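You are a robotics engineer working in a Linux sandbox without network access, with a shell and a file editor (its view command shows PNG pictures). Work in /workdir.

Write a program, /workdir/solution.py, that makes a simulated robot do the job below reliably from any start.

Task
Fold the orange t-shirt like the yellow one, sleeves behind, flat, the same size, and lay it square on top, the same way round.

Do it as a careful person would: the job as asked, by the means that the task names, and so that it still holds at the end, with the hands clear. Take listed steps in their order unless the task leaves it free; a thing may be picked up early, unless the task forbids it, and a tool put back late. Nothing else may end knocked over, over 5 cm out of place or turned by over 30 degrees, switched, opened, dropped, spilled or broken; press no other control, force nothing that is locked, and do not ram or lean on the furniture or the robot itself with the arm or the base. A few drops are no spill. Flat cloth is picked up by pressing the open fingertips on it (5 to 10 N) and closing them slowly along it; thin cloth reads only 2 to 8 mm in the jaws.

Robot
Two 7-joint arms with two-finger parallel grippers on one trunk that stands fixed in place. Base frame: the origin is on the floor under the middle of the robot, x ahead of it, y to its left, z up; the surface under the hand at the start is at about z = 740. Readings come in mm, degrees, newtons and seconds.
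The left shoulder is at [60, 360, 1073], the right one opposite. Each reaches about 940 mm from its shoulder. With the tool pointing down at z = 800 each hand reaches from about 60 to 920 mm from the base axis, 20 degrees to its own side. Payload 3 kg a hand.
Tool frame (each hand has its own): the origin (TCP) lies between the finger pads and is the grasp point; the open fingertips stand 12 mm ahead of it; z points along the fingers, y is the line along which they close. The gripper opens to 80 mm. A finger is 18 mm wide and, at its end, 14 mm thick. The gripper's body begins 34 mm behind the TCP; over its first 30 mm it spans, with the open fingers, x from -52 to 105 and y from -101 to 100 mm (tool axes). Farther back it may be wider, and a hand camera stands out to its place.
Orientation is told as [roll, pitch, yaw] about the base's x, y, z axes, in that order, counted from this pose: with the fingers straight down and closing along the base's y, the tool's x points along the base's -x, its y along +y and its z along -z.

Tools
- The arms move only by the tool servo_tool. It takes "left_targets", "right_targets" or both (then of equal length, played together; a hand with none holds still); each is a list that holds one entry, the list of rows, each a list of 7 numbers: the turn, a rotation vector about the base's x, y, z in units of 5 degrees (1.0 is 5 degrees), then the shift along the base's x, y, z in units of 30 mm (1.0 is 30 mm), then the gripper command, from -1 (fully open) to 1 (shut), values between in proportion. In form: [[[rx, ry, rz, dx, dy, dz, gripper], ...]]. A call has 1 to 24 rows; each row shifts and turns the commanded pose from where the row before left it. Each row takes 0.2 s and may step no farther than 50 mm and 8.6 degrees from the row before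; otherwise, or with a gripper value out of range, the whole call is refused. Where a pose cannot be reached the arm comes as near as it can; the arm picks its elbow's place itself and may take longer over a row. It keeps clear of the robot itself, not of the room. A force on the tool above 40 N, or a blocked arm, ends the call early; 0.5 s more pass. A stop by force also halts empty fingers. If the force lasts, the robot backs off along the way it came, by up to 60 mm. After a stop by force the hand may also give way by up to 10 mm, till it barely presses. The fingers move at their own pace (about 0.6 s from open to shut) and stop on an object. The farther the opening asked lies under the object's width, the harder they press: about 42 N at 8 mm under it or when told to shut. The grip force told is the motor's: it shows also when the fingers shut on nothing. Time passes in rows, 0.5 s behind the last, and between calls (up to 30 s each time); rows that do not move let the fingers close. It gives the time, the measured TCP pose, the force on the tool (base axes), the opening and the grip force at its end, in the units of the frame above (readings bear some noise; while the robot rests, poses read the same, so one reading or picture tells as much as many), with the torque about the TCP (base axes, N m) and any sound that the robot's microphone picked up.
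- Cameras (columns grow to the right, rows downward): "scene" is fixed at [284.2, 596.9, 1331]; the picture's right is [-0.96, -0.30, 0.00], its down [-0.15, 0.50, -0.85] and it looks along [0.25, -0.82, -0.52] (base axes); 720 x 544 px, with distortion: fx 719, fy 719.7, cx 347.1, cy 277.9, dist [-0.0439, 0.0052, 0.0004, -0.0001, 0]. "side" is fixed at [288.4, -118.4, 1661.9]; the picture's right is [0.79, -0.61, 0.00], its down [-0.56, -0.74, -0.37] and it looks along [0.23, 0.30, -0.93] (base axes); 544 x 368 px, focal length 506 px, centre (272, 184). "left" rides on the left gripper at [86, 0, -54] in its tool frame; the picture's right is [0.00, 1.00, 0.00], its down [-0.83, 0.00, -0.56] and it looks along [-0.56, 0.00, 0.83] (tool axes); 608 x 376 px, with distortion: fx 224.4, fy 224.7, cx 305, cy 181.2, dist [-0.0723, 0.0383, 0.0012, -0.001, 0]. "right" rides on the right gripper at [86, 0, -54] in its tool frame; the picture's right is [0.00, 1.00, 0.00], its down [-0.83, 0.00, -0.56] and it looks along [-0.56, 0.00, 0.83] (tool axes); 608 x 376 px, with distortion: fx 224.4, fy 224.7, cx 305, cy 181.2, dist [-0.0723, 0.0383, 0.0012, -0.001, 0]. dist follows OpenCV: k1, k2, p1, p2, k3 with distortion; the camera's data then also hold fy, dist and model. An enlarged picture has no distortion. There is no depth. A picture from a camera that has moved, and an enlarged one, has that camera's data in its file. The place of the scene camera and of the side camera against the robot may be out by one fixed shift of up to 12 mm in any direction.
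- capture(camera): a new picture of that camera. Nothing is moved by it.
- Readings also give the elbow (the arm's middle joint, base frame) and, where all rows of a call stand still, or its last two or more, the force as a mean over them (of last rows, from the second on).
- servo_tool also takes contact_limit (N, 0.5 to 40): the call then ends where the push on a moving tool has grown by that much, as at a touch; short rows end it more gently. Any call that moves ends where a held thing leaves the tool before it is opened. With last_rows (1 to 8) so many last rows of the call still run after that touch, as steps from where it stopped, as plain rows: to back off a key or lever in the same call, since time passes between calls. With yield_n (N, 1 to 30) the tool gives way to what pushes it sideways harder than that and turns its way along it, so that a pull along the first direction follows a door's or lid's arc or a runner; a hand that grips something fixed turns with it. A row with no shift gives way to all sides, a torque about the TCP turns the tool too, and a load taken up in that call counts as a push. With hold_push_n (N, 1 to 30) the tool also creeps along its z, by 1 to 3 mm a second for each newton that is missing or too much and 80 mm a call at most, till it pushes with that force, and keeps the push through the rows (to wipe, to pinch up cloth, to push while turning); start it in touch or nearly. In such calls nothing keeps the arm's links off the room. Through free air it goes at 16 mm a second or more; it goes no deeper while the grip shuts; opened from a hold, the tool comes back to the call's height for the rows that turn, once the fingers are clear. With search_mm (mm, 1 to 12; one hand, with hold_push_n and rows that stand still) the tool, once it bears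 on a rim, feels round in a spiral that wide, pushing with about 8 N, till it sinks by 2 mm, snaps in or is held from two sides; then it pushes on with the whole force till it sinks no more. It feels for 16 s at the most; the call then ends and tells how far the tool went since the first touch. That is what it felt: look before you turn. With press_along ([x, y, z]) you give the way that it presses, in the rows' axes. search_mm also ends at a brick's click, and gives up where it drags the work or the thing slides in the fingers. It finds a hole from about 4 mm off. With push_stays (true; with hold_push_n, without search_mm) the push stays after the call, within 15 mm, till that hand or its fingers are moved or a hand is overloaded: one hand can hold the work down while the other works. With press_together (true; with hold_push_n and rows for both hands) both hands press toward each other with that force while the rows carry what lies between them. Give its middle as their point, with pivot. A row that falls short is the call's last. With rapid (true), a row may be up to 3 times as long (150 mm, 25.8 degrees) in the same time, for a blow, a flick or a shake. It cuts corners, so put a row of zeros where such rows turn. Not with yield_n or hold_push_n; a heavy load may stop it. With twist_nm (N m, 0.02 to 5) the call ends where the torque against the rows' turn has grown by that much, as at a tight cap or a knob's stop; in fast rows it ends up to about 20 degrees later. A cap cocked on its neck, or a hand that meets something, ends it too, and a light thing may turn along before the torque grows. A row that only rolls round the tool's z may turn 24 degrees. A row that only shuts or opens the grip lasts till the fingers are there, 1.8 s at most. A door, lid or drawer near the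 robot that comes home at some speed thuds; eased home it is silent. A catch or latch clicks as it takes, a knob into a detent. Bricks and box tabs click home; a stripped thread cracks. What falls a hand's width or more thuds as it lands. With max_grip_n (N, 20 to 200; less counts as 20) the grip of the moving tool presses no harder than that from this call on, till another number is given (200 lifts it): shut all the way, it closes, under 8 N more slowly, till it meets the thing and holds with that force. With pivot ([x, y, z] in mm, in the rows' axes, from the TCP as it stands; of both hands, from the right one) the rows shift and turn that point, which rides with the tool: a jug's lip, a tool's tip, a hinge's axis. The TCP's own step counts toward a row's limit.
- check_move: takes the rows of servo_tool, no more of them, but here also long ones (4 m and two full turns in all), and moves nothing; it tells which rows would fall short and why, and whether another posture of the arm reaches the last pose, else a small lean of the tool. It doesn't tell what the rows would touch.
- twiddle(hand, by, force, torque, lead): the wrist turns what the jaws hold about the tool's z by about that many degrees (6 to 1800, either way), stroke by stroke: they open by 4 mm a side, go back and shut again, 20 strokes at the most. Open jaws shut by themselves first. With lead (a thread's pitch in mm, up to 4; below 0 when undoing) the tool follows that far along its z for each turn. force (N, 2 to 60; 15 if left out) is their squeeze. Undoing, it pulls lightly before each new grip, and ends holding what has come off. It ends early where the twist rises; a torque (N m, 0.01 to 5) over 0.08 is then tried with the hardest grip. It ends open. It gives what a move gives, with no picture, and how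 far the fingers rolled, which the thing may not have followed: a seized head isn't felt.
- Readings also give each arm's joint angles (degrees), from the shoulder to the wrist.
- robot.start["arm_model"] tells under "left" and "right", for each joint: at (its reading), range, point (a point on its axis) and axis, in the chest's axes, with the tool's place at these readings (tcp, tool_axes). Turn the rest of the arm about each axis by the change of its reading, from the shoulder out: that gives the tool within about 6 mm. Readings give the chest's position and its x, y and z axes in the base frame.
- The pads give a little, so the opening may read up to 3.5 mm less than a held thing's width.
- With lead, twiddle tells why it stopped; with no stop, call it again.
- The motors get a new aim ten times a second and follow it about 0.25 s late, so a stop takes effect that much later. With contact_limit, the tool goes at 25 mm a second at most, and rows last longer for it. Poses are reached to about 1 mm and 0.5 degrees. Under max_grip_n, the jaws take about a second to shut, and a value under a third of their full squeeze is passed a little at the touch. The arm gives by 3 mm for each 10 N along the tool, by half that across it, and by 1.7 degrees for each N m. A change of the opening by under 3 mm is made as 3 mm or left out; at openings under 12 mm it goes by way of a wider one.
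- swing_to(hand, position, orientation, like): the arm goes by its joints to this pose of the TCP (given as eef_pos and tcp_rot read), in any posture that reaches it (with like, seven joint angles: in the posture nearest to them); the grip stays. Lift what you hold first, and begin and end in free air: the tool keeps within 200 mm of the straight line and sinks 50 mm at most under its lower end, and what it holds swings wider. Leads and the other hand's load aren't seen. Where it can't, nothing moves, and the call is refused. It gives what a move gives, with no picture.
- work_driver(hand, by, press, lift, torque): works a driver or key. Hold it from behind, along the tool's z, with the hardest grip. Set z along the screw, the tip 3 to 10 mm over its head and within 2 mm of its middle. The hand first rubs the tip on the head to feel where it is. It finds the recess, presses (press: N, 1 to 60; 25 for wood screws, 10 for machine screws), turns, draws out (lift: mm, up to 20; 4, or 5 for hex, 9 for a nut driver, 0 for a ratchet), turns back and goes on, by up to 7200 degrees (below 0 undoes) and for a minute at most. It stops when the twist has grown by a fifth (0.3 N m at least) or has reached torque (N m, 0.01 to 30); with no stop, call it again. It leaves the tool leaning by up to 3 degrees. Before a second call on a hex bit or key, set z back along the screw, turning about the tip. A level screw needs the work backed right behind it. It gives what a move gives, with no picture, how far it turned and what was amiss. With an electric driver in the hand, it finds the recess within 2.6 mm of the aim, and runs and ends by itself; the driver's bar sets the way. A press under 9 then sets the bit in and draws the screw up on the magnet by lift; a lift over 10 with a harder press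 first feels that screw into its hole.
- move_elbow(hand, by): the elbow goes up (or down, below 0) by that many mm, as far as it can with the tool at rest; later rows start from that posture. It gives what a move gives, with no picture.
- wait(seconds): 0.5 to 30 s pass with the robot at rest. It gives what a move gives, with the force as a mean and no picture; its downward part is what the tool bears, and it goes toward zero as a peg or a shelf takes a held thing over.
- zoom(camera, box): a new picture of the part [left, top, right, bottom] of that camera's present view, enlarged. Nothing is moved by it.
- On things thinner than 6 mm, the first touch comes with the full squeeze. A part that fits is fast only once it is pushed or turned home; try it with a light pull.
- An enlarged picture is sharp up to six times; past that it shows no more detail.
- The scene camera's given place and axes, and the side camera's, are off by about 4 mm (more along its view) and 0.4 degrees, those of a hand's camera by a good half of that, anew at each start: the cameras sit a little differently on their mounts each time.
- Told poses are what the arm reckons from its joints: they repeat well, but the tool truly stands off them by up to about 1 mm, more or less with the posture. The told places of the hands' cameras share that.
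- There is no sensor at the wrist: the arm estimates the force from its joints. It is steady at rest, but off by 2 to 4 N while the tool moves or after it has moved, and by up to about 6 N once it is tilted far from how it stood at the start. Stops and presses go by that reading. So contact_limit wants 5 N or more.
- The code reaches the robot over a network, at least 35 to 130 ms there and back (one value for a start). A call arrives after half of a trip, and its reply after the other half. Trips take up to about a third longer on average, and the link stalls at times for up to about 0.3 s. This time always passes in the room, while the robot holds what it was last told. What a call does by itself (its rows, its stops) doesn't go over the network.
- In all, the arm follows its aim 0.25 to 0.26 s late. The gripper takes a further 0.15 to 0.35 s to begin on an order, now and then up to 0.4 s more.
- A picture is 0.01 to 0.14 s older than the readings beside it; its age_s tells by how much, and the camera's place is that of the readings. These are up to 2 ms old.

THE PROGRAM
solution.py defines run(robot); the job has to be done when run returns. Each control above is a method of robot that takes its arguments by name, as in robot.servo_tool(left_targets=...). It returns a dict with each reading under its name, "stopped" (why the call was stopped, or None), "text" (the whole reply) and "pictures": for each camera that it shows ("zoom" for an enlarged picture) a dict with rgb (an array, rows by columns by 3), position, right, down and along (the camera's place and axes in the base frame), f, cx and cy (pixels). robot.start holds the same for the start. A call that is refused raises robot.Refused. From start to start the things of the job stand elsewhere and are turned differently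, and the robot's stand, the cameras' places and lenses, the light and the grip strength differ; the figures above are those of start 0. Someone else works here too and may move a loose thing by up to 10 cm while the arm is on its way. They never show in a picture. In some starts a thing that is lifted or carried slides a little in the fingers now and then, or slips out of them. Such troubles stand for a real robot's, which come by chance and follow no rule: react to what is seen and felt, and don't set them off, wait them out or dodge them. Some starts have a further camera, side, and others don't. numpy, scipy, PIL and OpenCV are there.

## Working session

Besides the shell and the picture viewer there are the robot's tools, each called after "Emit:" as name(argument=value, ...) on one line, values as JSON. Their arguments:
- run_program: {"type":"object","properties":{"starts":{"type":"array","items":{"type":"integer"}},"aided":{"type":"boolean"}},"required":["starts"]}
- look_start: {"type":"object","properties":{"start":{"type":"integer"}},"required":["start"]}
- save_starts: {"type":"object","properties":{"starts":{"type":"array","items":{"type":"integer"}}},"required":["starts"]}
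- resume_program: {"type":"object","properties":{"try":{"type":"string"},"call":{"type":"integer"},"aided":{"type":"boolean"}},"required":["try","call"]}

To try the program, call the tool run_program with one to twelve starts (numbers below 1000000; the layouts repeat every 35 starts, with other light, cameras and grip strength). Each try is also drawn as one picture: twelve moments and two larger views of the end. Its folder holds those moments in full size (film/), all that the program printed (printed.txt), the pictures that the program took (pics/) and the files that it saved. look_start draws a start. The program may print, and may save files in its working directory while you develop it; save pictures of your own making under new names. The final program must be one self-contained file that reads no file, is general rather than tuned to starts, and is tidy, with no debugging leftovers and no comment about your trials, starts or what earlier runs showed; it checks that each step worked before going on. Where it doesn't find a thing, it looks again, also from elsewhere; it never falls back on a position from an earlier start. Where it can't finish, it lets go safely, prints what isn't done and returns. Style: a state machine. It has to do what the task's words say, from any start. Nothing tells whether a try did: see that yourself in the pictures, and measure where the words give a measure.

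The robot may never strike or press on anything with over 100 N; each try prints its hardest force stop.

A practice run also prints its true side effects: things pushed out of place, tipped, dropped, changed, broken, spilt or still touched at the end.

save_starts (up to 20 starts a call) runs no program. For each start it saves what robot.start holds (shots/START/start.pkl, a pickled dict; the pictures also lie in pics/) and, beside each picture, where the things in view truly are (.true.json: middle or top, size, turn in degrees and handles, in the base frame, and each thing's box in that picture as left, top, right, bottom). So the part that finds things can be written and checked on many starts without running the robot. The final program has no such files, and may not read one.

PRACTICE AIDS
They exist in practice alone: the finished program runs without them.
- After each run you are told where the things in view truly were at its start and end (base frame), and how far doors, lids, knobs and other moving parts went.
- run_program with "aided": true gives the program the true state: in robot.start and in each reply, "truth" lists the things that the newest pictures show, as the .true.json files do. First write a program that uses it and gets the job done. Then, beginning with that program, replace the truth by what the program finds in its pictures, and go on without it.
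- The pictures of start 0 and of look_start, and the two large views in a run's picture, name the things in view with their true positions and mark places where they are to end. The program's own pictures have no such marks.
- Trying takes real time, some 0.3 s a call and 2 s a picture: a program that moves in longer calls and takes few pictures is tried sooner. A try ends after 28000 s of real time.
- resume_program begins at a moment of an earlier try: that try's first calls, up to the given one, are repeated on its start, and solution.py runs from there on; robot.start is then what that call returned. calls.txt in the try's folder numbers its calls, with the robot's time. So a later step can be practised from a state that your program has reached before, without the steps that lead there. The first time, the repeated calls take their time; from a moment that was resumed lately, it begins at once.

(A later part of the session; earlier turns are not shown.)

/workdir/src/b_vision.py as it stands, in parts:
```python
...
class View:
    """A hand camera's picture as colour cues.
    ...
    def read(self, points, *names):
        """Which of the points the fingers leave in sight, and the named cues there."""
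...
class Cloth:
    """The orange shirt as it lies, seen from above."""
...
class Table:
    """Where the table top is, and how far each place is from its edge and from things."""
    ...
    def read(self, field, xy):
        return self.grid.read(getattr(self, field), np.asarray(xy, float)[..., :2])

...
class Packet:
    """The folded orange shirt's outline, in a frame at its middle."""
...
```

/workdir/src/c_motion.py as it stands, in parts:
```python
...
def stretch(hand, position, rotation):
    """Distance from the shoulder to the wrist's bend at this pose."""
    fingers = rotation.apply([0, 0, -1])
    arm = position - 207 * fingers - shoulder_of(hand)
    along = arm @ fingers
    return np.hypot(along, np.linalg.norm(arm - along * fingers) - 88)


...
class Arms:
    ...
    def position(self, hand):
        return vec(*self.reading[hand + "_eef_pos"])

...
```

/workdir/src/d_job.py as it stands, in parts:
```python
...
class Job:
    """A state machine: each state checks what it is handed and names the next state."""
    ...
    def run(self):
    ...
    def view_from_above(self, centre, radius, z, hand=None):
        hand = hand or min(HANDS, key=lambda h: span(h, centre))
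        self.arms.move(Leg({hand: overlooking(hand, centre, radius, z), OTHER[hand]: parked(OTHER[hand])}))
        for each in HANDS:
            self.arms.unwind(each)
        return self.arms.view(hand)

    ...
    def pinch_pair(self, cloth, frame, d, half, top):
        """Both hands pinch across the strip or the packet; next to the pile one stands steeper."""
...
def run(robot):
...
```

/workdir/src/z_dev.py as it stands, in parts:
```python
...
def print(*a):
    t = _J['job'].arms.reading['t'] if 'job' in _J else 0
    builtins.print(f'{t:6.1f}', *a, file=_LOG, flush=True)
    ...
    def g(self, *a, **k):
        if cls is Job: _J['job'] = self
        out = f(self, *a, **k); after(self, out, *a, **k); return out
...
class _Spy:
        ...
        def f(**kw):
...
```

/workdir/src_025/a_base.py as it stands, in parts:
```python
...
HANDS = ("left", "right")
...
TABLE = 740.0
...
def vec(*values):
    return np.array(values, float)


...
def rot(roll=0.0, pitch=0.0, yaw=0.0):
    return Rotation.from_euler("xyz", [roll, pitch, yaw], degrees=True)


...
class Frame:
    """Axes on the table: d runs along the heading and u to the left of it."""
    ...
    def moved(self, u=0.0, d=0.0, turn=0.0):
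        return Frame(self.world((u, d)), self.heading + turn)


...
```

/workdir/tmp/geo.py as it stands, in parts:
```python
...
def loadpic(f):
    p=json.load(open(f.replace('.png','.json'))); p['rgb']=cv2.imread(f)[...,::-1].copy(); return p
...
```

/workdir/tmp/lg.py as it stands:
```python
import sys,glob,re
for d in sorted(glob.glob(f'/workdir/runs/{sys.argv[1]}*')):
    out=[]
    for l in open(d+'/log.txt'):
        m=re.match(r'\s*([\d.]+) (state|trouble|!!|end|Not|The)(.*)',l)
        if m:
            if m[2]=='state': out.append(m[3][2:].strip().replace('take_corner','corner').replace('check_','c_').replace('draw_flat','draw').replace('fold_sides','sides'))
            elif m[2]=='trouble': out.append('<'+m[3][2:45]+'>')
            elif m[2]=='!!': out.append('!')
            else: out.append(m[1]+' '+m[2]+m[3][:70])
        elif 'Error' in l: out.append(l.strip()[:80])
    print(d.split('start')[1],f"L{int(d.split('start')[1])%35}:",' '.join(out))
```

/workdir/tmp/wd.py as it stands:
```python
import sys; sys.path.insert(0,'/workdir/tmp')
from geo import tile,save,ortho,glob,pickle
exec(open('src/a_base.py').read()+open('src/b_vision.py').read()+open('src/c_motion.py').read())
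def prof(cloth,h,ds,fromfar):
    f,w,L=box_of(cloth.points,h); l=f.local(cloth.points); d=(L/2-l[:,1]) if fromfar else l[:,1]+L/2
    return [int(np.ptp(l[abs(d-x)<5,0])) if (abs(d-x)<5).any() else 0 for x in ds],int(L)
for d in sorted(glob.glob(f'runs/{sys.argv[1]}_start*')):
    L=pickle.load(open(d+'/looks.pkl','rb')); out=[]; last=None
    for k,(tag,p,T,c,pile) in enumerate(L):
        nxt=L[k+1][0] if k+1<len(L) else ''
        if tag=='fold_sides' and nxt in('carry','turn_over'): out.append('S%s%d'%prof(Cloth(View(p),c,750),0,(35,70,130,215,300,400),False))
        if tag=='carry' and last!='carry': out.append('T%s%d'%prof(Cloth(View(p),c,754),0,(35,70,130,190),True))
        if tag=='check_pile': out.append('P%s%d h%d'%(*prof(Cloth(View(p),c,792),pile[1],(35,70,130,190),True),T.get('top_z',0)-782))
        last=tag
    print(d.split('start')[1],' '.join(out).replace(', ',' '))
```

```bash
cd /workdir && cat > tmp/mock.py <<'E'
import sys,os,pickle,glob; sys.path.insert(0,'/workdir/tmp')
from geo import loadpic
exec(''.join(open(f'/workdir/src/{n}.py').read() for n in ('a_base','b_vision','c_motion','d_job')))
D='/workdir/runs/025_start504'
P=[loadpic(f) for f in sorted(glob.glob(D+'/pics/*.png')) if not f.split('/')[-1].startswith('000')]
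L=pickle.load(open(D+'/looks.pkl','rb'))
class Fake:
    class Refused(Exception): pass
    def __init__(s):
        s.p={'left':vec(573,216,1075),'right':vec(596,-248,1000)}; s.R={h:rot() for h in HANDS}; s.w={h:80 for h in HANDS}; s.t=0; s.start=s.rd()
    def rd(s):
        o={'t':s.t,'stopped':None,'text':''}
        for h in HANDS: o.update({h+'_eef_pos':s.p[h].tolist(),h+'_tcp_rot':s.R[h].as_euler('xyz',degrees=True).tolist(),h+'_width':max(s.w[h],4),h+'_ft_force':[0,0,9 if s.p[h][2]<830 else 0],h+'_joint angles':[0,10,0,100,0,60,0]})
        return o
    def servo_tool(s,**k):
        for h in HANDS:
            for r in k.get(h+'_targets',[[]])[0]:
                assert np.linalg.norm(r[3:6])*30<=50 and np.linalg.norm(r[:3])*5<=8.6 and -1<=r[6]<=1,r
                s.p[h]=s.p[h]+vec(*r[3:6])*30; s.R[h]=Rotation.from_rotvec(vec(*r[:3])*5,degrees=True)*s.R[h]; s.w[h]=40*(1-r[6])
                if stretch(h,s.p[h],s.R[h])>712: print('   far',h,s.p[h].round(),round(stretch(h,s.p[h],s.R[h])))
        s.t+=.5+.2*max(len(v[0]) for n,v in k.items() if 'targets' in n)
        if 'contact_limit' in k: s.p['left'][2]=792; return {**s.rd(),'stopped':'touch'}
        return s.rd()
    def swing_to(s,**k): return s.rd()
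    def wait(s,**k): return s.rd()
    def capture(s,camera): return {'pictures':{camera:P[4]}}
seq=[L[k] for k in eval(sys.argv[1] if len(sys.argv)>1 else '(0,1,2,2,3,4,5,6,7,8,8,8,8,8,8,8,8,8,8,8,8)')]
TB=Table([View(p) for p in P[:4]])
def survey(s): s.table=TB; s.shirt_at=vec(560,-75)
def look(s,radius=280,z=746):
    s.view_from_above(s.shirt_at,radius,z); l=seq.pop(0)
    if l[0]=='check_pile': s.pile.frame=Frame(*l[4][:2])
    return Cloth(View(l[1]),l[3],z)
Job.survey,Job.look=survey,look
Cloth.still_at=lambda *a:True
lowest_tip=lambda v,top:top+(30,10,-460)
r=Fake(); run(r); print(r.t)
E
python tmp/mock.py 2>&1 | tail -32 | tr '\n' ';'
cat > tmp/q2.py <<'E'
import sys; sys.path.insert(0,'/workdir/tmp')
from geo import glob,pickle,loadpic
exec(''.join(open(f'/workdir/src/{n}.py').read() for n in ('a_base','b_vision','c_motion','d_job')))
from types import SimpleNamespace as N
for d in sorted(glob.glob(f'runs/025_start*')):
    L=pickle.load(open(d+'/looks.pkl','rb'))
    fs=[f for f in sorted(glob.glob(d+'/pics/*.png')) if not f.split('/')[-1].startswith('000')][:4]
    j=Job.__new__(Job); j.table=Table([View(loadpic(f)) for f in fs]); j.arms=N(floor=TABLE); j.pile_top=782
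    j.pinch=lambda c,down: print([round(np.degrees(np.arccos(g.rotation.apply([0,0,1])[2]))) for g in down.values()],[g.position.round() for g in down.values()])
    for tag,p,T,c,pile in L:
        if tag!='carry': continue
        j.pile=N(frame=Frame(*pile[:2]),width=pile[2],length=pile[3]); pk=Packet(Cloth(View(p),c,754),0)
        if pk.length>300: continue
        print(d[-3:],end=' ')
        try: j.pinch_pair(None,pk.frame.moved(d=-pk.length/2),14,74,756)
        except Spoilt: print('no room')
E
echo; python tmp/q2.py
```

```text
state: begin;state: pick_up;state: take_corner;state: lay_out;state: draw_flat;state: check_flat;state: fold_sides;state: turn_over;state: carry;state: draw_pile_near;state: carry;state: check_pile;edges beyond the pile's: [  2. -16.  12.  12.];state: push_pile_back;state: push_pile_back;state: push_pile_back;state: push_pile_back;state: push_pile_back;Not done: the orange t-shirt is not folded on the pile; push_pile_back failed 5 times;194.90000000000006;
490 [22, 22] [array([505.,  73., 770.]), array([521., -83., 770.])]
492 [22, 22] [array([ 437., -221.,  770.]), array([ 478., -373.,  770.])]
499 [4, 26] [array([457., 127., 769.]), array([481., -25., 771.])]
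503 [22, 22] [array([471., 132., 770.]), array([482., -25., 770.])]
503 [22, 22] [array([393., 129., 770.]), array([400., -28., 770.])]
504 [22, 22] [array([521., 195., 770.]), array([521.,  39., 770.])]
504 [22, 22] [array([521., 196., 770.]), array([521.,  40., 770.])]
513 [22, 22] [array([561.,  96., 770.]), array([506., -51., 770.])]
513 [22, 22] [array([571.,  67., 770.]), array([503., -75., 770.])]
517 [22, 22] [array([509.,  79., 770.]), array([516., -78., 770.])]
517 [22, 22] [array([487.,  93., 770.]), array([502., -63., 770.])]
518 [22, 22] [array([582.,  76., 770.]), array([582., -80., 770.])]
518 [4, 26] [array([582.,  74., 769.]), array([582., -80., 771.])]
```

Emit:
run_program(starts=[525,527,530,533,534,538,539,545,548,551,552,553], aided=true)

```text
start 525: the program ran to its end; ended at 291 s after 162 calls; force stops 1, the hardest at 40 N; side effects: child tee is still touched; picture: runs/029_start525/film.png
truly, at the start (base frame, mm): orange t-shirt middle [540.0, 55.0, 768.0], its own corners (two of the hem, then the upper outer ends) [[545.0, 98.0, 742.0], [528.0, 29.0, 741.0], [608.0, 72.0, 751.0], [575.0, 125.0, 741.0]], the middle of its top edge [578.0, 108.0, 754.0], 19% lying open; folded yellow t-shirt middle [542.0, 304.0, 771.0], turned -78.0 degrees; folded green t-shirt middle [555.0, 305.0, 750.0], turned -81.0 degrees
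truly, at the end (base frame, mm): orange t-shirt middle [548.0, -28.0, 1183.0], its own corners (two of the hem, then the upper outer ends) [[562.0, -59.0, 936.0], [517.0, 19.0, 1056.0], [536.0, -15.0, 1357.0], [479.0, -5.0, 1044.0]], the middle of its top edge [520.0, 32.0, 1292.0], 10% lying open; folded yellow t-shirt middle [542.0, 304.0, 771.0], turned -78.0 degrees; folded green t-shirt middle [555.0, 305.0, 750.0], turned -81.0 degrees

start 527: the program ran to its end; ended at 216 s after 119 calls; force stops 0; side effects: none; picture: runs/029_start527/film.png
truly, at the start (base frame, mm): orange t-shirt middle [580.0, -239.0, 768.0], its own corners (two of the hem, then the upper outer ends) [[594.0, -198.0, 742.0], [563.0, -261.0, 741.0], [649.0, -236.0, 751.0], [629.0, -177.0, 741.0]], the middle of its top edge [628.0, -195.0, 754.0], 19% lying open; folded yellow t-shirt middle [566.0, 64.0, 771.0], turned -100.0 degrees; folded green t-shirt middle [575.0, 50.0, 750.0], turned -103.0 degrees
truly, at the end (base frame, mm): orange t-shirt middle [549.0, 78.0, 796.0], its own corners (two of the hem, then the upper outer ends) [[645.0, 156.0, 768.0], [615.0, 21.0, 783.0], [617.0, 90.0, 798.0], [578.0, 93.0, 786.0]], the middle of its top edge [658.0, 71.0, 783.0], 28% lying open

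start 530: the program ran to its end; ended at 260 s after 134 calls; force stops 2, the hardest at 40 N; side effects: none; picture: runs/029_start530/film.png
truly, at the start (base frame, mm): orange t-shirt middle [394.0, 129.0, 768.0], its own corners (two of the hem, then the upper outer ends) [[395.0, 172.0, 742.0], [385.0, 103.0, 741.0], [460.0, 153.0, 751.0], [422.0, 203.0, 741.0]], the middle of its top edge [427.0, 186.0, 754.0], 19% lying open; folded yellow t-shirt middle [467.0, 397.0, 771.0], turned -90.0 degrees; folded green t-shirt middle [478.0, 389.0, 750.0], turned -92.0 degrees
truly, at the end (base frame, mm): orange t-shirt middle [448.0, 402.0, 797.0], its own corners (two of the hem, then the upper outer ends) [[536.0, 410.0, 790.0], [519.0, 339.0, 790.0], [494.0, 467.0, 804.0], [487.0, 451.0, 790.0]], the middle of its top edge [557.0, 407.0, 783.0], 26% lying open; folded yellow t-shirt middle [467.0, 397.0, 771.0], turned -90.0 degrees; folded green t-shirt middle [478.0, 389.0, 750.0], turned -92.0 degrees

start 533: the program ran to its end; ended at 251 s after 142 calls; force stops 3, the hardest at 40 N; side effects: none; picture: runs/029_start533/film.png
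truly, at the start (base frame, mm): orange t-shirt middle [485.0, 56.0, 768.0], its own corners (two of the hem, then the upper outer ends) [[480.0, 99.0, 742.0], [480.0, 28.0, 741.0], [547.0, 88.0, 751.0], [503.0, 133.0, 741.0]], the middle of its top edge [510.0, 116.0, 754.0], 20% lying open; folded yellow t-shirt middle [429.0, 457.0, 771.0], turned -89.0 degrees; folded green t-shirt middle [440.0, 449.0, 750.0], turned -91.0 degrees
truly, at the end (base frame, mm): orange t-shirt middle [420.0, 463.0, 795.0], its own corners (two of the hem, then the upper outer ends) [[496.0, 491.0, 787.0], [493.0, 440.0, 791.0], [498.0, 491.0, 792.0], [473.0, 506.0, 793.0]], the middle of its top edge [537.0, 461.0, 783.0], 29% lying open; folded yellow t-shirt middle [429.0, 457.0, 771.0], turned -89.0 degrees

start 534: the program ran to its end; ended at 214 s after 120 calls; force stops 1, the hardest at 40 N; side effects: none; picture: runs/029_start534/film.png
truly, at the start (base frame, mm): orange t-shirt middle [369.0, 9.0, 768.0], its own corners (two of the hem, then the upper outer ends) [[375.0, 52.0, 742.0], [356.0, -16.0, 741.0], [437.0, 24.0, 751.0], [406.0, 79.0, 741.0]], the middle of its top edge [408.0, 61.0, 754.0], 19% lying open; folded yellow t-shirt middle [457.0, 344.0, 771.0], turned -63.0 degrees; folded green t-shirt middle [469.0, 339.0, 750.0], turned -66.0 degrees
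truly, at the end (base frame, mm): orange t-shirt middle [442.0, 336.0, 795.0], its own corners (two of the hem, then the upper outer ends) [[492.0, 417.0, 804.0], [527.0, 344.0, 787.0], [501.0, 375.0, 794.0], [423.0, 386.0, 791.0]], the middle of its top edge [533.0, 397.0, 783.0], 30% lying open; folded yellow t-shirt middle [457.0, 344.0, 771.0], turned -63.0 degrees; folded green t-shirt middle [469.0, 339.0, 750.0], turned -66.0 degrees

start 538: the program ran to its end; ended at 226 s after 125 calls; force stops 1, the hardest at 40 N; side effects: none; picture: runs/029_start538/film.png
truly, at the start (base frame, mm): orange t-shirt middle [434.0, 33.0, 768.0], its own corners (two of the hem, then the upper outer ends) [[452.0, 72.0, 742.0], [415.0, 12.0, 741.0], [503.0, 29.0, 751.0], [489.0, 90.0, 741.0]], the middle of its top edge [486.0, 72.0, 754.0], 19% lying open; folded yellow t-shirt middle [380.0, 409.0, 771.0], turned -76.0 degrees; folded green t-shirt middle [393.0, 410.0, 750.0], turned -78.0 degrees; washing basket middle [895.0, -55.0, 780.0], turned -90.0 degrees
truly, at the end (base frame, mm): orange t-shirt middle [348.0, 407.0, 795.0], its own corners (two of the hem, then the upper outer ends) [[397.0, 457.0, 786.0], [441.0, 363.0, 783.0], [403.0, 462.0, 799.0], [360.0, 456.0, 799.0]], the middle of its top edge [461.0, 434.0, 783.0], 29% lying open; folded yellow t-shirt middle [380.0, 409.0, 771.0], turned -76.0 degrees; folded green t-shirt middle [393.0, 410.0, 750.0], turned -78.0 degrees

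start 539: the program ran to its end; ended at 291 s after 165 calls; force stops 3, the hardest at 50 N; side effects: none; picture: runs/029_start539/film.png
truly, at the start (base frame, mm): orange t-shirt middle [516.0, 67.0, 768.0], its own corners (two of the hem, then the upper outer ends) [[536.0, 106.0, 742.0], [497.0, 47.0, 741.0], [586.0, 61.0, 751.0], [573.0, 122.0, 741.0]], the middle of its top edge [570.0, 105.0, 754.0], 19% lying open; folded yellow t-shirt middle [560.0, 478.0, 771.0], turned -81.0 degrees; folded green t-shirt middle [573.0, 478.0, 750.0], turned -83.0 degrees
truly, at the end (base frame, mm): orange t-shirt middle [543.0, 473.0, 796.0], its own corners (two of the hem, then the upper outer ends) [[615.0, 522.0, 799.0], [634.0, 457.0, 795.0], [596.0, 520.0, 799.0], [511.0, 530.0, 795.0]], the middle of its top edge [652.0, 489.0, 783.0], 28% lying open; folded yellow t-shirt middle [553.0, 478.0, 771.0], turned -76.0 degrees; folded green t-shirt middle [556.0, 476.0, 750.0], turned -79.0 degrees

start 545: the program ran to its end; ended at 291 s after 159 calls; force stops 1, the hardest at 40 N; side effects: child tee is still touched; picture: runs/029_start545/film.png
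truly, at the start (base frame, mm): orange t-shirt middle [641.0, 45.0, 768.0], its own corners (two of the hem, then the upper outer ends) [[639.0, 88.0, 742.0], [634.0, 18.0, 741.0], [705.0, 73.0, 751.0], [664.0, 120.0, 741.0]], the middle of its top edge [670.0, 104.0, 754.0], 20% lying open; folded yellow t-shirt middle [650.0, 381.0, 771.0], turned -106.0 degrees; folded green t-shirt middle [657.0, 371.0, 750.0], turned -108.0 degrees
truly, at the end (base frame, mm): orange t-shirt middle [652.0, 16.0, 1257.0], its own corners (two of the hem, then the upper outer ends) [[631.0, -10.0, 1354.0], [628.0, -47.0, 1188.0], [673.0, 40.0, 1298.0], [658.0, 18.0, 1277.0]], the middle of its top edge [627.0, -9.0, 1351.0], 11% lying open

start 548: the program ran to its end; ended at 293 s after 164 calls; force stops 4, the hardest at 40 N; side effects: child tee is still touched; picture: runs/029_start548/film.png
truly, at the start (base frame, mm): orange t-shirt middle [611.0, 26.0, 768.0], its own corners (two of the hem, then the upper outer ends) [[649.0, 45.0, 742.0], [583.0, 22.0, 741.0], [662.0, -21.0, 751.0], [689.0, 35.0, 741.0]], the middle of its top edge [676.0, 23.0, 754.0], 20% lying open; folded yellow t-shirt middle [819.0, 236.0, 771.0], turned -126.0 degrees
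truly, at the end (base frame, mm): orange t-shirt middle [551.0, -41.0, 1047.0], its own corners (two of the hem, then the upper outer ends) [[544.0, -145.0, 963.0], [582.0, -23.0, 835.0], [553.0, 114.0, 1063.0], [534.0, -183.0, 987.0]], the middle of its top edge [540.0, 60.0, 1036.0], 18% lying open

start 551: the program ran to its end; ended at 291 s after 168 calls; force stops 1, the hardest at 40 N; side effects: none; picture: runs/029_start551/film.png
truly, at the start (base frame, mm): orange t-shirt middle [681.0, -41.0, 768.0], its own corners (two of the hem, then the upper outer ends) [[679.0, 2.0, 742.0], [674.0, -68.0, 741.0], [745.0, -13.0, 751.0], [704.0, 34.0, 741.0]], the middle of its top edge [710.0, 18.0, 754.0], 19% lying open; folded yellow t-shirt middle [735.0, 319.0, 771.0], turned -107.0 degrees; folded green t-shirt middle [742.0, 309.0, 750.0], turned -110.0 degrees
truly, at the end (base frame, mm): orange t-shirt middle [636.0, 18.0, 755.0], its own corners (two of the hem, then the upper outer ends) [[720.0, 31.0, 752.0], [701.0, -7.0, 753.0], [664.0, 67.0, 769.0], [688.0, 22.0, 746.0]], the middle of its top edge [736.0, 10.0, 748.0], 23% lying open

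start 552: the program ran to its end; ended at 248 s after 137 calls; force stops 1, the hardest at 40 N; side effects: none; picture: runs/029_start552/film.png
truly, at the start (base frame, mm): orange t-shirt middle [470.0, -13.0, 768.0], its own corners (two of the hem, then the upper outer ends) [[472.0, 30.0, 742.0], [461.0, -39.0, 741.0], [536.0, 10.0, 751.0], [499.0, 61.0, 741.0]], the middle of its top edge [504.0, 43.0, 754.0], 19% lying open; folded yellow t-shirt middle [497.0, 427.0, 771.0], turned -59.0 degrees; folded green t-shirt middle [509.0, 423.0, 750.0], turned -61.0 degrees
truly, at the end (base frame, mm): orange t-shirt middle [459.0, 396.0, 796.0], its own corners (two of the hem, then the upper outer ends) [[502.0, 504.0, 805.0], [557.0, 411.0, 788.0], [470.0, 450.0, 811.0], [419.0, 434.0, 802.0]], the middle of its top edge [553.0, 445.0, 783.0], 27% lying open; folded yellow t-shirt middle [472.0, 411.0, 771.0], turned -57.0 degrees; folded green t-shirt middle [483.0, 406.0, 750.0], turned -59.0 degrees

start 553: the program ran to its end; ended at 292 s after 162 calls; force stops 3, the hardest at 40 N; side effects: none; picture: runs/029_start553/film.png
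truly, at the start (base frame, mm): orange t-shirt middle [659.0, -3.0, 768.0], its own corners (two of the hem, then the upper outer ends) [[655.0, 40.0, 742.0], [652.0, -31.0, 741.0], [721.0, 27.0, 751.0], [679.0, 73.0, 741.0]], the middle of its top edge [685.0, 56.0, 754.0], 19% lying open; folded yellow t-shirt middle [725.0, 339.0, 771.0], turned -58.0 degrees; folded green t-shirt middle [737.0, 334.0, 750.0], turned -61.0 degrees
truly, at the end (base frame, mm): orange t-shirt middle [710.0, 335.0, 796.0], its own corners (two of the hem, then the upper outer ends) [[786.0, 396.0, 784.0], [816.0, 377.0, 786.0], [701.0, 365.0, 811.0], [693.0, 301.0, 791.0]], the middle of its top edge [776.0, 374.0, 812.0], 25% lying open; folded green t-shirt middle [714.0, 326.0, 750.0], turned -57.0 degrees; folded yellow t-shirt middle [727.0, 346.0, 771.0], turned -55.0 degrees
```

```bash
cd /workdir; python tmp/lg.py 029 | sed 's/if o.get.*TimeoutError: cap/CAP/' | cut -c1-420; python tmp/wd.py 029 | cut -c1-250; grep -H 'edges\|feel' runs/029*/log.txt | cut -c15-130; python tmp/lk.py 029 carry,check_pile,push_pile_back 7 1.7 160
```

```text
525 L0: begin pick_up corner lay_out draw c_flat sides <there is no room for the hand> pick_up corner change_hands corner lay_out pick_up corner change_hands corner lay_out pick_up corner CAP 285.2 end real 2386
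527 L2: begin pick_up corner lay_out draw c_flat sides turn_over carry c_pile take_off self.arms.move(Leg({h: parked(h) for h in HANDS})); raise TimeoutError('would ta TimeoutError: would take off 215.9 end real 1669
530 L5: begin pick_up corner lay_out draw c_flat sides turn_over ! <stopped in row 1 (right hand): the force on> turn_over carry c_pile push_pile_back 259.5 The orange t-shirt lies folded on the pile. 259.5 end real 2003
533 L8: begin pick_up corner lay_out draw c_flat sides ! <stopped in row 1 (left hand): the force on > sides ! <stopped in row 3 (left hand): the force on > sides turn_over carry c_pile push_pile_back 251.0 The orange t-shirt lies folded on the pile. 251.0 end real 1881
534 L9: begin pick_up corner lay_out draw c_flat sides turn_over carry c_pile take_off self.arms.move(Leg({h: parked(h) for h in HANDS})); raise TimeoutError('would ta TimeoutError: would take off 214.4 end real 1859
538 L13: begin pick_up corner lay_out draw c_flat sides turn_over carry c_pile take_off self.arms.move(Leg({h: parked(h) for h in HANDS})); raise TimeoutError('would ta TimeoutError: would take off 225.6 end real 1818
539 L14: begin pick_up corner lay_out draw c_flat sides turn_over ! <stopped in row 1 (left hand): the force on > turn_over carry draw_pile_near carry c_pile push_pile_back ! <stopped in row 6 (left hand): the force on > push_pile_back ! <stopped in row 10 (left hand): the force on> push_pile_back push_pile_back CAP 285.4 end real 2083
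545 L20: begin pick_up corner lay_out draw c_flat sides turn_over turn_over carry pick_up ! <stopped in row 5 (left hand): the held thin> pick_up corner CAP 288.6 end real 2557
548 L23: begin pick_up corner lay_out draw c_flat sides turn_over turn_over ! <stopped in row 1 (left hand): the force on > turn_over ! <stopped in row 1 (left hand): the force on > turn_over ! <stopped in row 1 (left hand): the force on > turn_over ! <stopped in row 1 (left hand): the force on > pick_up corner change_hands CAP 290.0 end real 2224
551 L26: begin pick_up corner lay_out draw c_flat sides turn_over turn_over <there is no cloth in the fingers> turn_over <there is no cloth in the fingers> turn_over turn_over carry draw_pile_near carry ! <stopped in row 1 (right hand): the force on> carry CAP 286.9 end real 2109
552 L27: begin pick_up corner lay_out draw c_flat sides turn_over ! <stopped in row 1 (left hand): the arm was b> turn_over carry draw_pile_near carry c_pile push_pile_back 247.9 The orange t-shirt lies folded on the pile. 247.9 end real 1930
553 L28: begin pick_up corner lay_out draw c_flat sides turn_over turn_over carry draw_pile_near carry c_pile push_pile_back ! <stopped in row 8 (left hand): the force on > push_pile_back ! <stopped in row 9 (left hand): the force on > push_pile_back ! <stopped in row 12 (left hand): the force on> push_pile_back CAP 288.5 end real 2073
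525 
527 S[162 168 166 168 162 153]439 T[164 182 181 183]233 P[207 209 190 183]229 h39
530 S[160 159 160 166 164 162]435 T[139 165 170 172]230 P[174 188 176 168]223 h40
533 S[154 154 158 158 164 156]432 T[158 164 166 168]220 P[200 202 182 164]234 h35
534 S[162 165 171 177 178 165]440 T[154 178 180 184]235 P[226 220 201 179]227 h37
538 S[152 154 162 172 170 164]437 T[151 182 190 183]236 P[200 202 191 174]226 h38
539 S[158 160 163 169 172 160]432 T[167 167 174 173]218 P[200 197 185 173]219 h36
545 S[169 168 165 159 151 152]437 T[162 156 162 158]207
548 S[158 161 163 166 164 140]433
551 S[176 174 168 162 158 144]410 T[172 170 170 170]207
552 S[168 170 172 170 166 152]440 T[170 166 174 178]216 P[190 185 177 174]218 h41
553 S[162 160 156 152 150 74]408 T[142 160 164 166]220 P[159 194 179 160]212 h45
525/log.txt:  11.9   feel stopped in row 2 (left hand): the force on the tool passed its limit at 40 N (the readings
527/log.txt:  18.5   feel stopped in row 2 (left hand): the force on the tool changed by as much as was asked; the c
527/log.txt: 213.1 edges beyond the pile's: [24. -5.  2.  9.]
530/log.txt:  15.2   feel stopped in row 2 (left hand): the force on the tool passed its limit at 40 N (the readings
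530/log.txt: 259.5 edges beyond the pile's: [ 1. -8.  1.  8.]
533/log.txt:  15.1   feel stopped in row 2 (left hand): the force on the tool passed its limit at 40 N (the readings
533/log.txt: 251.0 edges beyond the pile's: [10.  6.  8.  4.]
534/log.txt:  11.7   feel stopped in row 2 (left hand): the force on the tool passed its limit at 40 N (the readings
534/log.txt: 212.6 edges beyond the pile's: [15. -2. 20. 12.]
538/log.txt:  12.0   feel stopped in row 2 (left hand): the force on the tool passed its limit at 40 N (the readings
538/log.txt: 223.0 edges beyond the pile's: [ 12. -13.   6.  23.]
539/log.txt:  14.0   feel stopped in row 2 (left hand): the force on the tool changed by as much as was asked; the c
539/log.txt: 238.5 edges beyond the pile's: [ 3. -7. 13.  6.]
545/log.txt:  13.8   feel stopped in row 2 (left hand): the force on the tool passed its limit at 40 N (the readings
548/log.txt:  13.3   feel stopped in row 2 (left hand): the force on the tool changed by as much as was asked; the c
551/log.txt:  12.5   feel stopped in row 2 (left hand): the force on the tool changed by as much as was asked; the c
552/log.txt:  13.1   feel stopped in row 2 (left hand): the force on the tool passed its limit at 40 N (the readings
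552/log.txt: 247.9 edges beyond the pile's: [-6. -9. 14.  9.]
553/log.txt:  13.1   feel stopped in row 2 (left hand): the force on the tool changed by as much as was asked; the c
553/log.txt: 246.6 edges beyond the pile's: [ -1. -11.  10.   7.]
```

View /workdir/tmp/a.png

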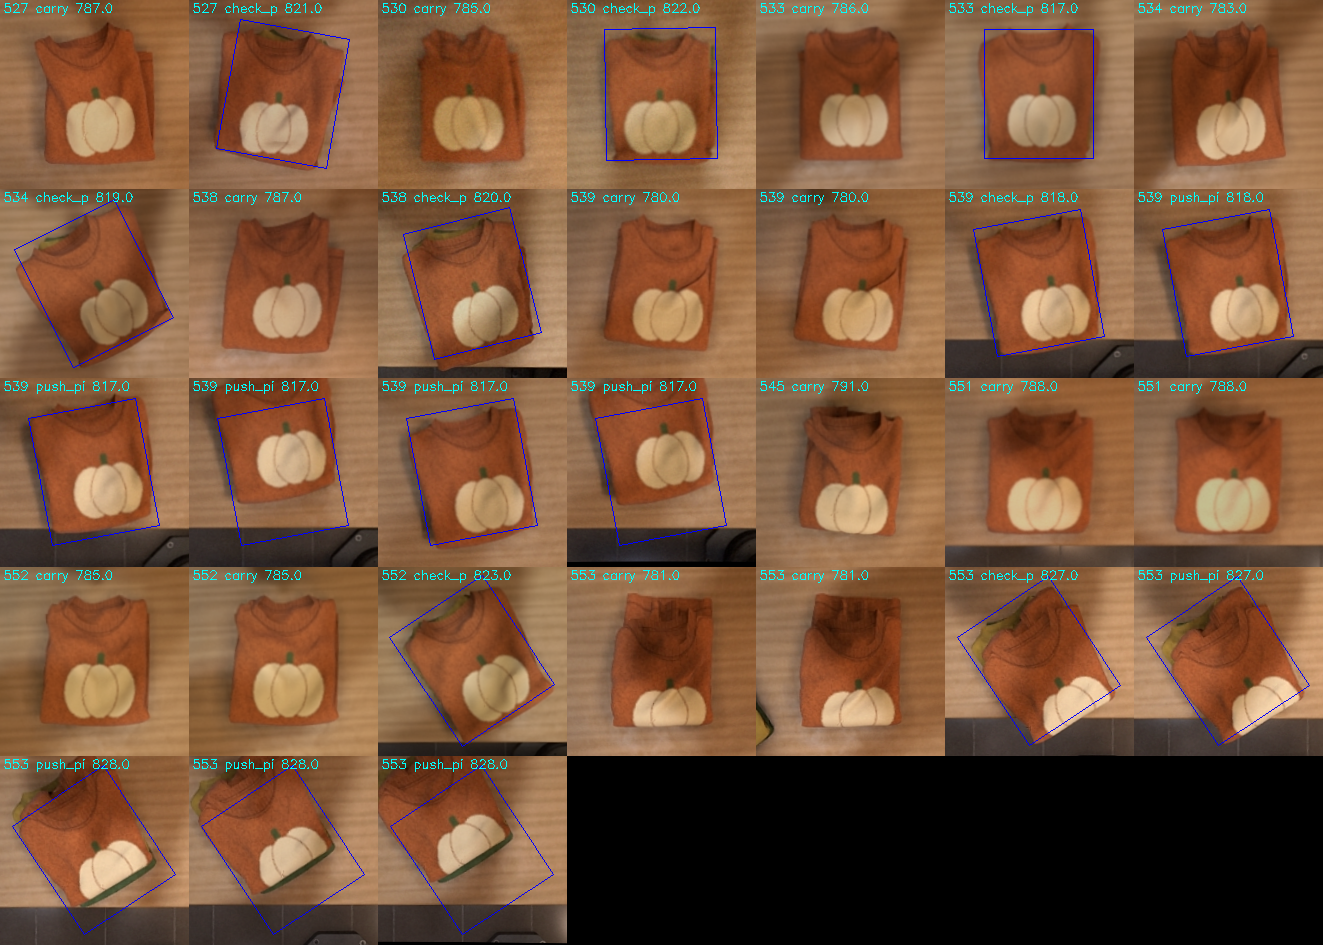

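```bash
cd /workdir && for d in runs/029*; do grep -H '!!' $d/log.txt | sed -E "s/runs.029_start//; s/.log.txt//; s/the force on the tool passed its limit at 40 N.*'\]/F40/; s/\['stopped in//; s/\(the readings.*'\]//; s/, / /g" | cut -c1-210; done; grep -h -A1 feel runs/029*/log.txt | sed -E 's/stopped in.*one//' | cut -c9-120 | paste - - | cut -c1-170
```

```text
530: 190.8 !! 101  row 1 (right hand): F40 ([262 153 757] [30 18 -1 161 -82 0 23]) ([264 5 755] [16 35 40 156 18 -22 -63])
533: 120.9 !! 70  row 1 (left hand): F40 ([355 263 755] [14 18 -6 166 -36 -4 46]) ([600 -480 949] [-56 14 44 125 -13 46 -4])
533: 132.3 !! 77  row 3 (left hand): F40 ([360 262 754] [10 18 -4 163 -50 -2 57]) ([599 -480 949] [-56 14 44 125 -13 46 -4])
539: 164.1 !! 99  row 1 (left hand): the force on the tool passed its limit at 50 N  ([403 209 755] [17 21 8 150 84 18 -153]) ([391 59 759] [22 37 27 137 11 -8 -55])
539: 243.7 !! 145  row 6 (left hand): F40 ([372 444 768] [-18 20 17 152 109 -5 -102]) ([599 -481 950] [-11 10 -1 125 1 45 -13])
539: 256.8 !! 151  row 10 (left hand): F40 ([422 451 764] [68 46 -60 153 122 34 -88]) ([599 -482 951] [-11 10 -1 125 1 45 -13])
545: 230.4 !! 122  row 5 (left hand): the held thing left the tool; the commanded pose is now the measured one'] ([766 87 852] [35 55 -21 70 20 59 38]) ([600 -482 950] [-7 10 -6 125 2 45 -14])
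548: 200.7 !! 107  row 1 (left hand): F40 ([487 123 755] [-4 33 28 135 21 20 -118]) ([423 -13 758] [12 38 37 140 45 -19 -71])
548: 216.6 !! 118  row 1 (left hand): F40 ([484 124 755] [-8 34 31 136 16 19 -114]) ([416 -9 759] [7 42 44 137 59 -22 -85])
548: 231.8 !! 127  row 1 (left hand): F40 ([479 126 755] [-15 36 36 138 6 16 -106]) ([413 -9 759] [43 32 10 127 116 0 -129])
548: 248.7 !! 138  row 1 (left hand): F40 ([477 127 755] [-20 38 39 138 -5 16 -98]) ([410 -10 759] [51 31 2 128 116 3 -128])
551: 282.5 !! 166  row 1 (right hand): F40 ([554 94 760] [-21 47 40 126 -31 12 -53]) ([554 -70 754] [5 39 24 124 26 11 -92])
552: 173.2 !! 97  row 1 (left hand): the arm was blocked (arm near the other arm); the commanded pose is now the measured one'] ([364 81 760] [-12 38 54 152 51 -14 -109]) ([362 -70 758] [-12 42 56 149 60 -18 -1
553: 253.1 !! 144  row 8 (left hand): F40 ([566 228 774] [42 32 -29 135 -47 2 98]) ([599 -483 950] [-3 10 -10 125 2 45 -15])
553: 265.5 !! 150  row 9 (left hand): F40 ([579 235 769] [37 33 -25 132 -49 4 99]) ([599 -483 950] [-3 10 -10 125 2 45 -15])
553: 277.3 !! 156  row 12 (left hand): F40 ([600 252 769] [33 34 -23 130 -45 5 93]) ([599 -483 950] [-3 10 -10 125 2 45 -15])
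 feel  [538.9, 305.3, 791.4] [0.1, -0.1, 1.5]	 pile [539, 303] 11.8 [188, 222, 781] [542.0, 304.0, 771.0] -78.0
	 feel stopped in row 2 (left hand): the force on the tool changed by as much as was asked; the commanded pose no
 pile [566, 64] -10.3 [189, 223, 780] [566.0, 64.0, 771.0] -100.0	
 feel  [468.0, 396.2, 790.9] [-2.7, -0.9, 1.6]	 pile [468, 395] 0.9 [188, 223, 781] [467.0, 397.0, 771.0] -90.0
	 feel  [428.7, 454.5, 793.9] [0.3, -2.0, -0.2]
 pile [429, 456] 0.0 [184, 220, 784] [429.0, 457.0, 771.0] -89.0	
 feel  [455.4, 346.8, 791.3] [-0.1, 0.6, 3.2]	 pile [454, 345] 27.0 [190, 223, 781] [457.0, 344.0, 771.0] -63.0
	 feel  [373.3, 407.4, 793.5] [0.8, 0.8, -0.6]
 pile [374, 407] 14.3 [186, 220, 784] [380.0, 409.0, 771.0] -76.0	
 feel stopped in row 2 (left hand): the force on the tool changed by as much as was asked; the commanded pose no	 pile [559, 477] 9.6 [185, 220, 783] [560.0, 478.0, 771.0
	 feel  [648.4, 383.8, 790.3] [-1.2, 1.8, 3.0]
 pile [648, 382] -14.9 [190, 224, 780] [650.0, 381.0, 771.0] -106.0	
 feel stopped in row 2 (left hand): the force on the tool changed by as much as was asked; the commanded pose no	 pile [817, 235] -35.4 [187, 220, 782] [819.0, 236.0, 771
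	 feel stopped in row 2 (left hand): the force on the tool changed by as much as was asked; the commanded pose no
 pile [728, 320] -17.9 [189, 220, 782] [735.0, 319.0, 771.0] -107.0	
 feel  [494.0, 424.6, 791.3] [0.0, -0.4, 2.9]	 pile [495, 425] 32.0 [190, 223, 781] [497.0, 427.0, 771.0] -59.0
	 feel stopped in row 2 (left hand): the force on the tool changed by as much as was asked; the commanded pose no
 pile [725, 334] 31.6 [185, 219, 782] [725.0, 339.0, 771.0] -58.0	
```

```bash
cd /workdir && sed -n '/call 8[0-9]\|call 9[0-9]/p' runs/029_start548/log.txt | head -5 | cut -c1-200; head -c 600 runs/029_start548/calls.txt; echo; sed -n '95,108p' runs/029_start548/calls.txt | cut -c1-220; python tmp/lk.py 029 fold_sides,turn_over 7 2.7 260 "3,None" "[525,545,548,551,553,527,534,538]"
```

```text
 156.9   look fold_sides call 80 area 71492   top 772.0
 167.6   pinch call 85 r[792, 0, 758] F7.1 w3.9 q[18, 74, 17, 51, -29, 47, 37]
 173.1   look fold_sides call 88 area 67636   top 772.0
 187.0   pinch call 96 l[492, 119, 756] F6.5 w1.9 q[-10, 35, 33, 134, 11, 19, -110] r[427, -16, 758] F7.2 w8.0 q[14, 36, 32, 142, 31, -16, -57]
 193.1   look turn_over call 99 area 62768   top 783.0
1 1.2 s servo_tool
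2 2.5 s swing_to
3 3.9 s swing_to
4 5.4 s servo_tool
5 5.5 s capture
6 5.6 s capture
7 6.9 s servo_tool
8 6.9 s capture
9 7.0 s capture
10 10.5 s servo_tool
11 10.6 s capture
12 13.3 s servo_tool
13 17.0 s servo_tool
14 18.0 s servo_tool
15 20.5 s servo_tool
16 20.5 s capture
17 22.3 s servo_tool
18 22.4 s capture
19 27.0 s servo_tool
20 28.1 s servo_tool
21 28.2 s capture
22 29.4 s servo_tool
23 34.9 s servo_tool
24 37.8 s servo_tool
25 42.3 s servo_tool
26 43.1 s servo_tool
27 43.1 s capture
28 45.1 s servo_tool
29 45.1 s capture
30 46.5 s servo_tool
31 46.5 s capture
32 5
95 181.4 s servo_tool
96 187.0 s servo_tool
97 189.3 s servo_tool
98 193.1 s servo_tool
99 193.2 s capture
100 196.8 s servo_tool
101 197.9 s servo_tool
102 198.0 s capture
103 198.0 s capture
104 199.2 s servo_tool
105 199.9 s servo_tool
106 200.7 s servo_tool
107 201.7 s servo_tool
108 204.6 s servo_tool
```

View /workdir/tmp/a.png

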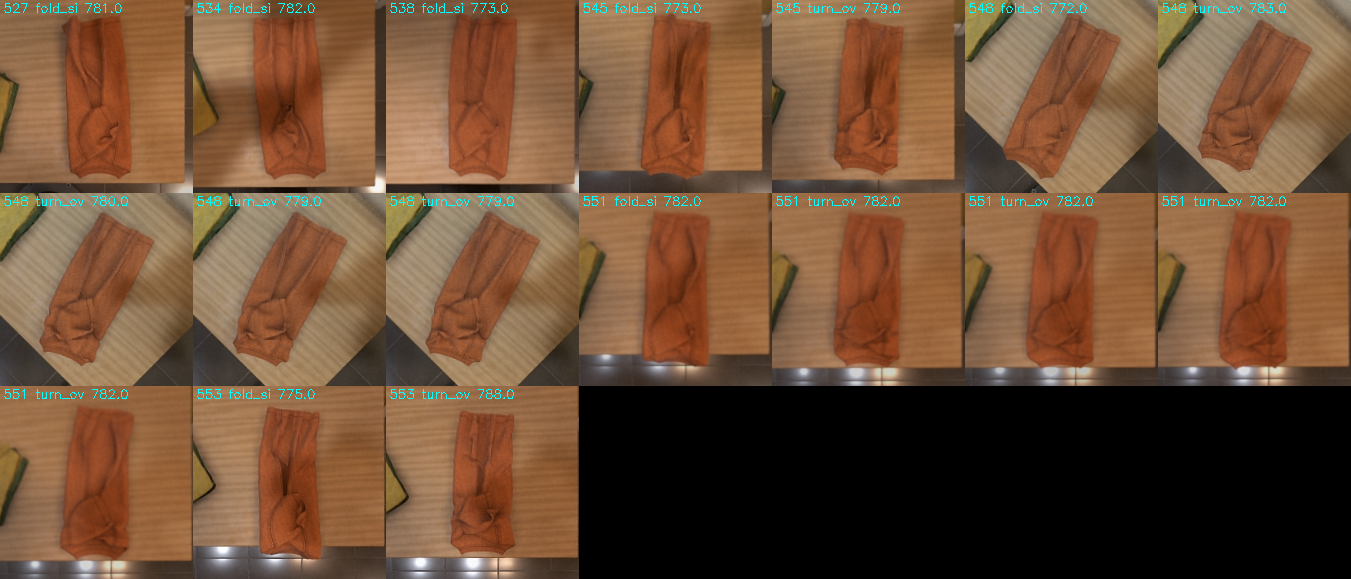

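```bash
cd /workdir && python tmp/lk.py 029 check_flat,fold_sides,turn_over 6 2.6 290 "0,6" "[525,545,548,551,553]"; grep -h 'body' runs/029_start{525,545,548,551,553}/log.txt | cut -c1-120; sed -n '/check_flat/,/pick_up/p' runs/029_start525/log.txt | cut -c1-150
```

```text
  96.7   body [326, -9] 5.2 [2.2 5.2 7. ] collar 4.4 plan [330, -20] 5.0
  99.6   body [451, 46] -3.6 [2.8 5.4 7. ] collar 5.2 plan [460, 50] -5.0
 101.4   body [390, 73] -25.0 [3.8 7.1 8.6] collar 6.0 plan [400, 70] -25.0
  94.9   body [474, 7] -1.1 [ 3.   5.  10.8] collar 9.2 plan [480, 0] 0.0
  96.5   body [477, 3] -0.1 [3.6 7.8 7.9] collar 10.3 plan [480, 0] 0.0
  92.9 state: check_flat
  96.7   look check_flat call 55 area 138840   top 767.0
  96.7   body [326, -9] 5.2 [2.2 5.2 7. ] collar 4.4 plan [330, -20] 5.0
  96.7 state: fold_sides
 104.4   pinch call 60 r[497, -201, 755] F10.4 w5.5 q[-2, 28, 17, 140, -31, 15, 38]
 113.1   look fold_sides call 63 area 100640   top 776.0
 113.1 trouble: there is no room for the hand
 115.3 state: pick_up
```

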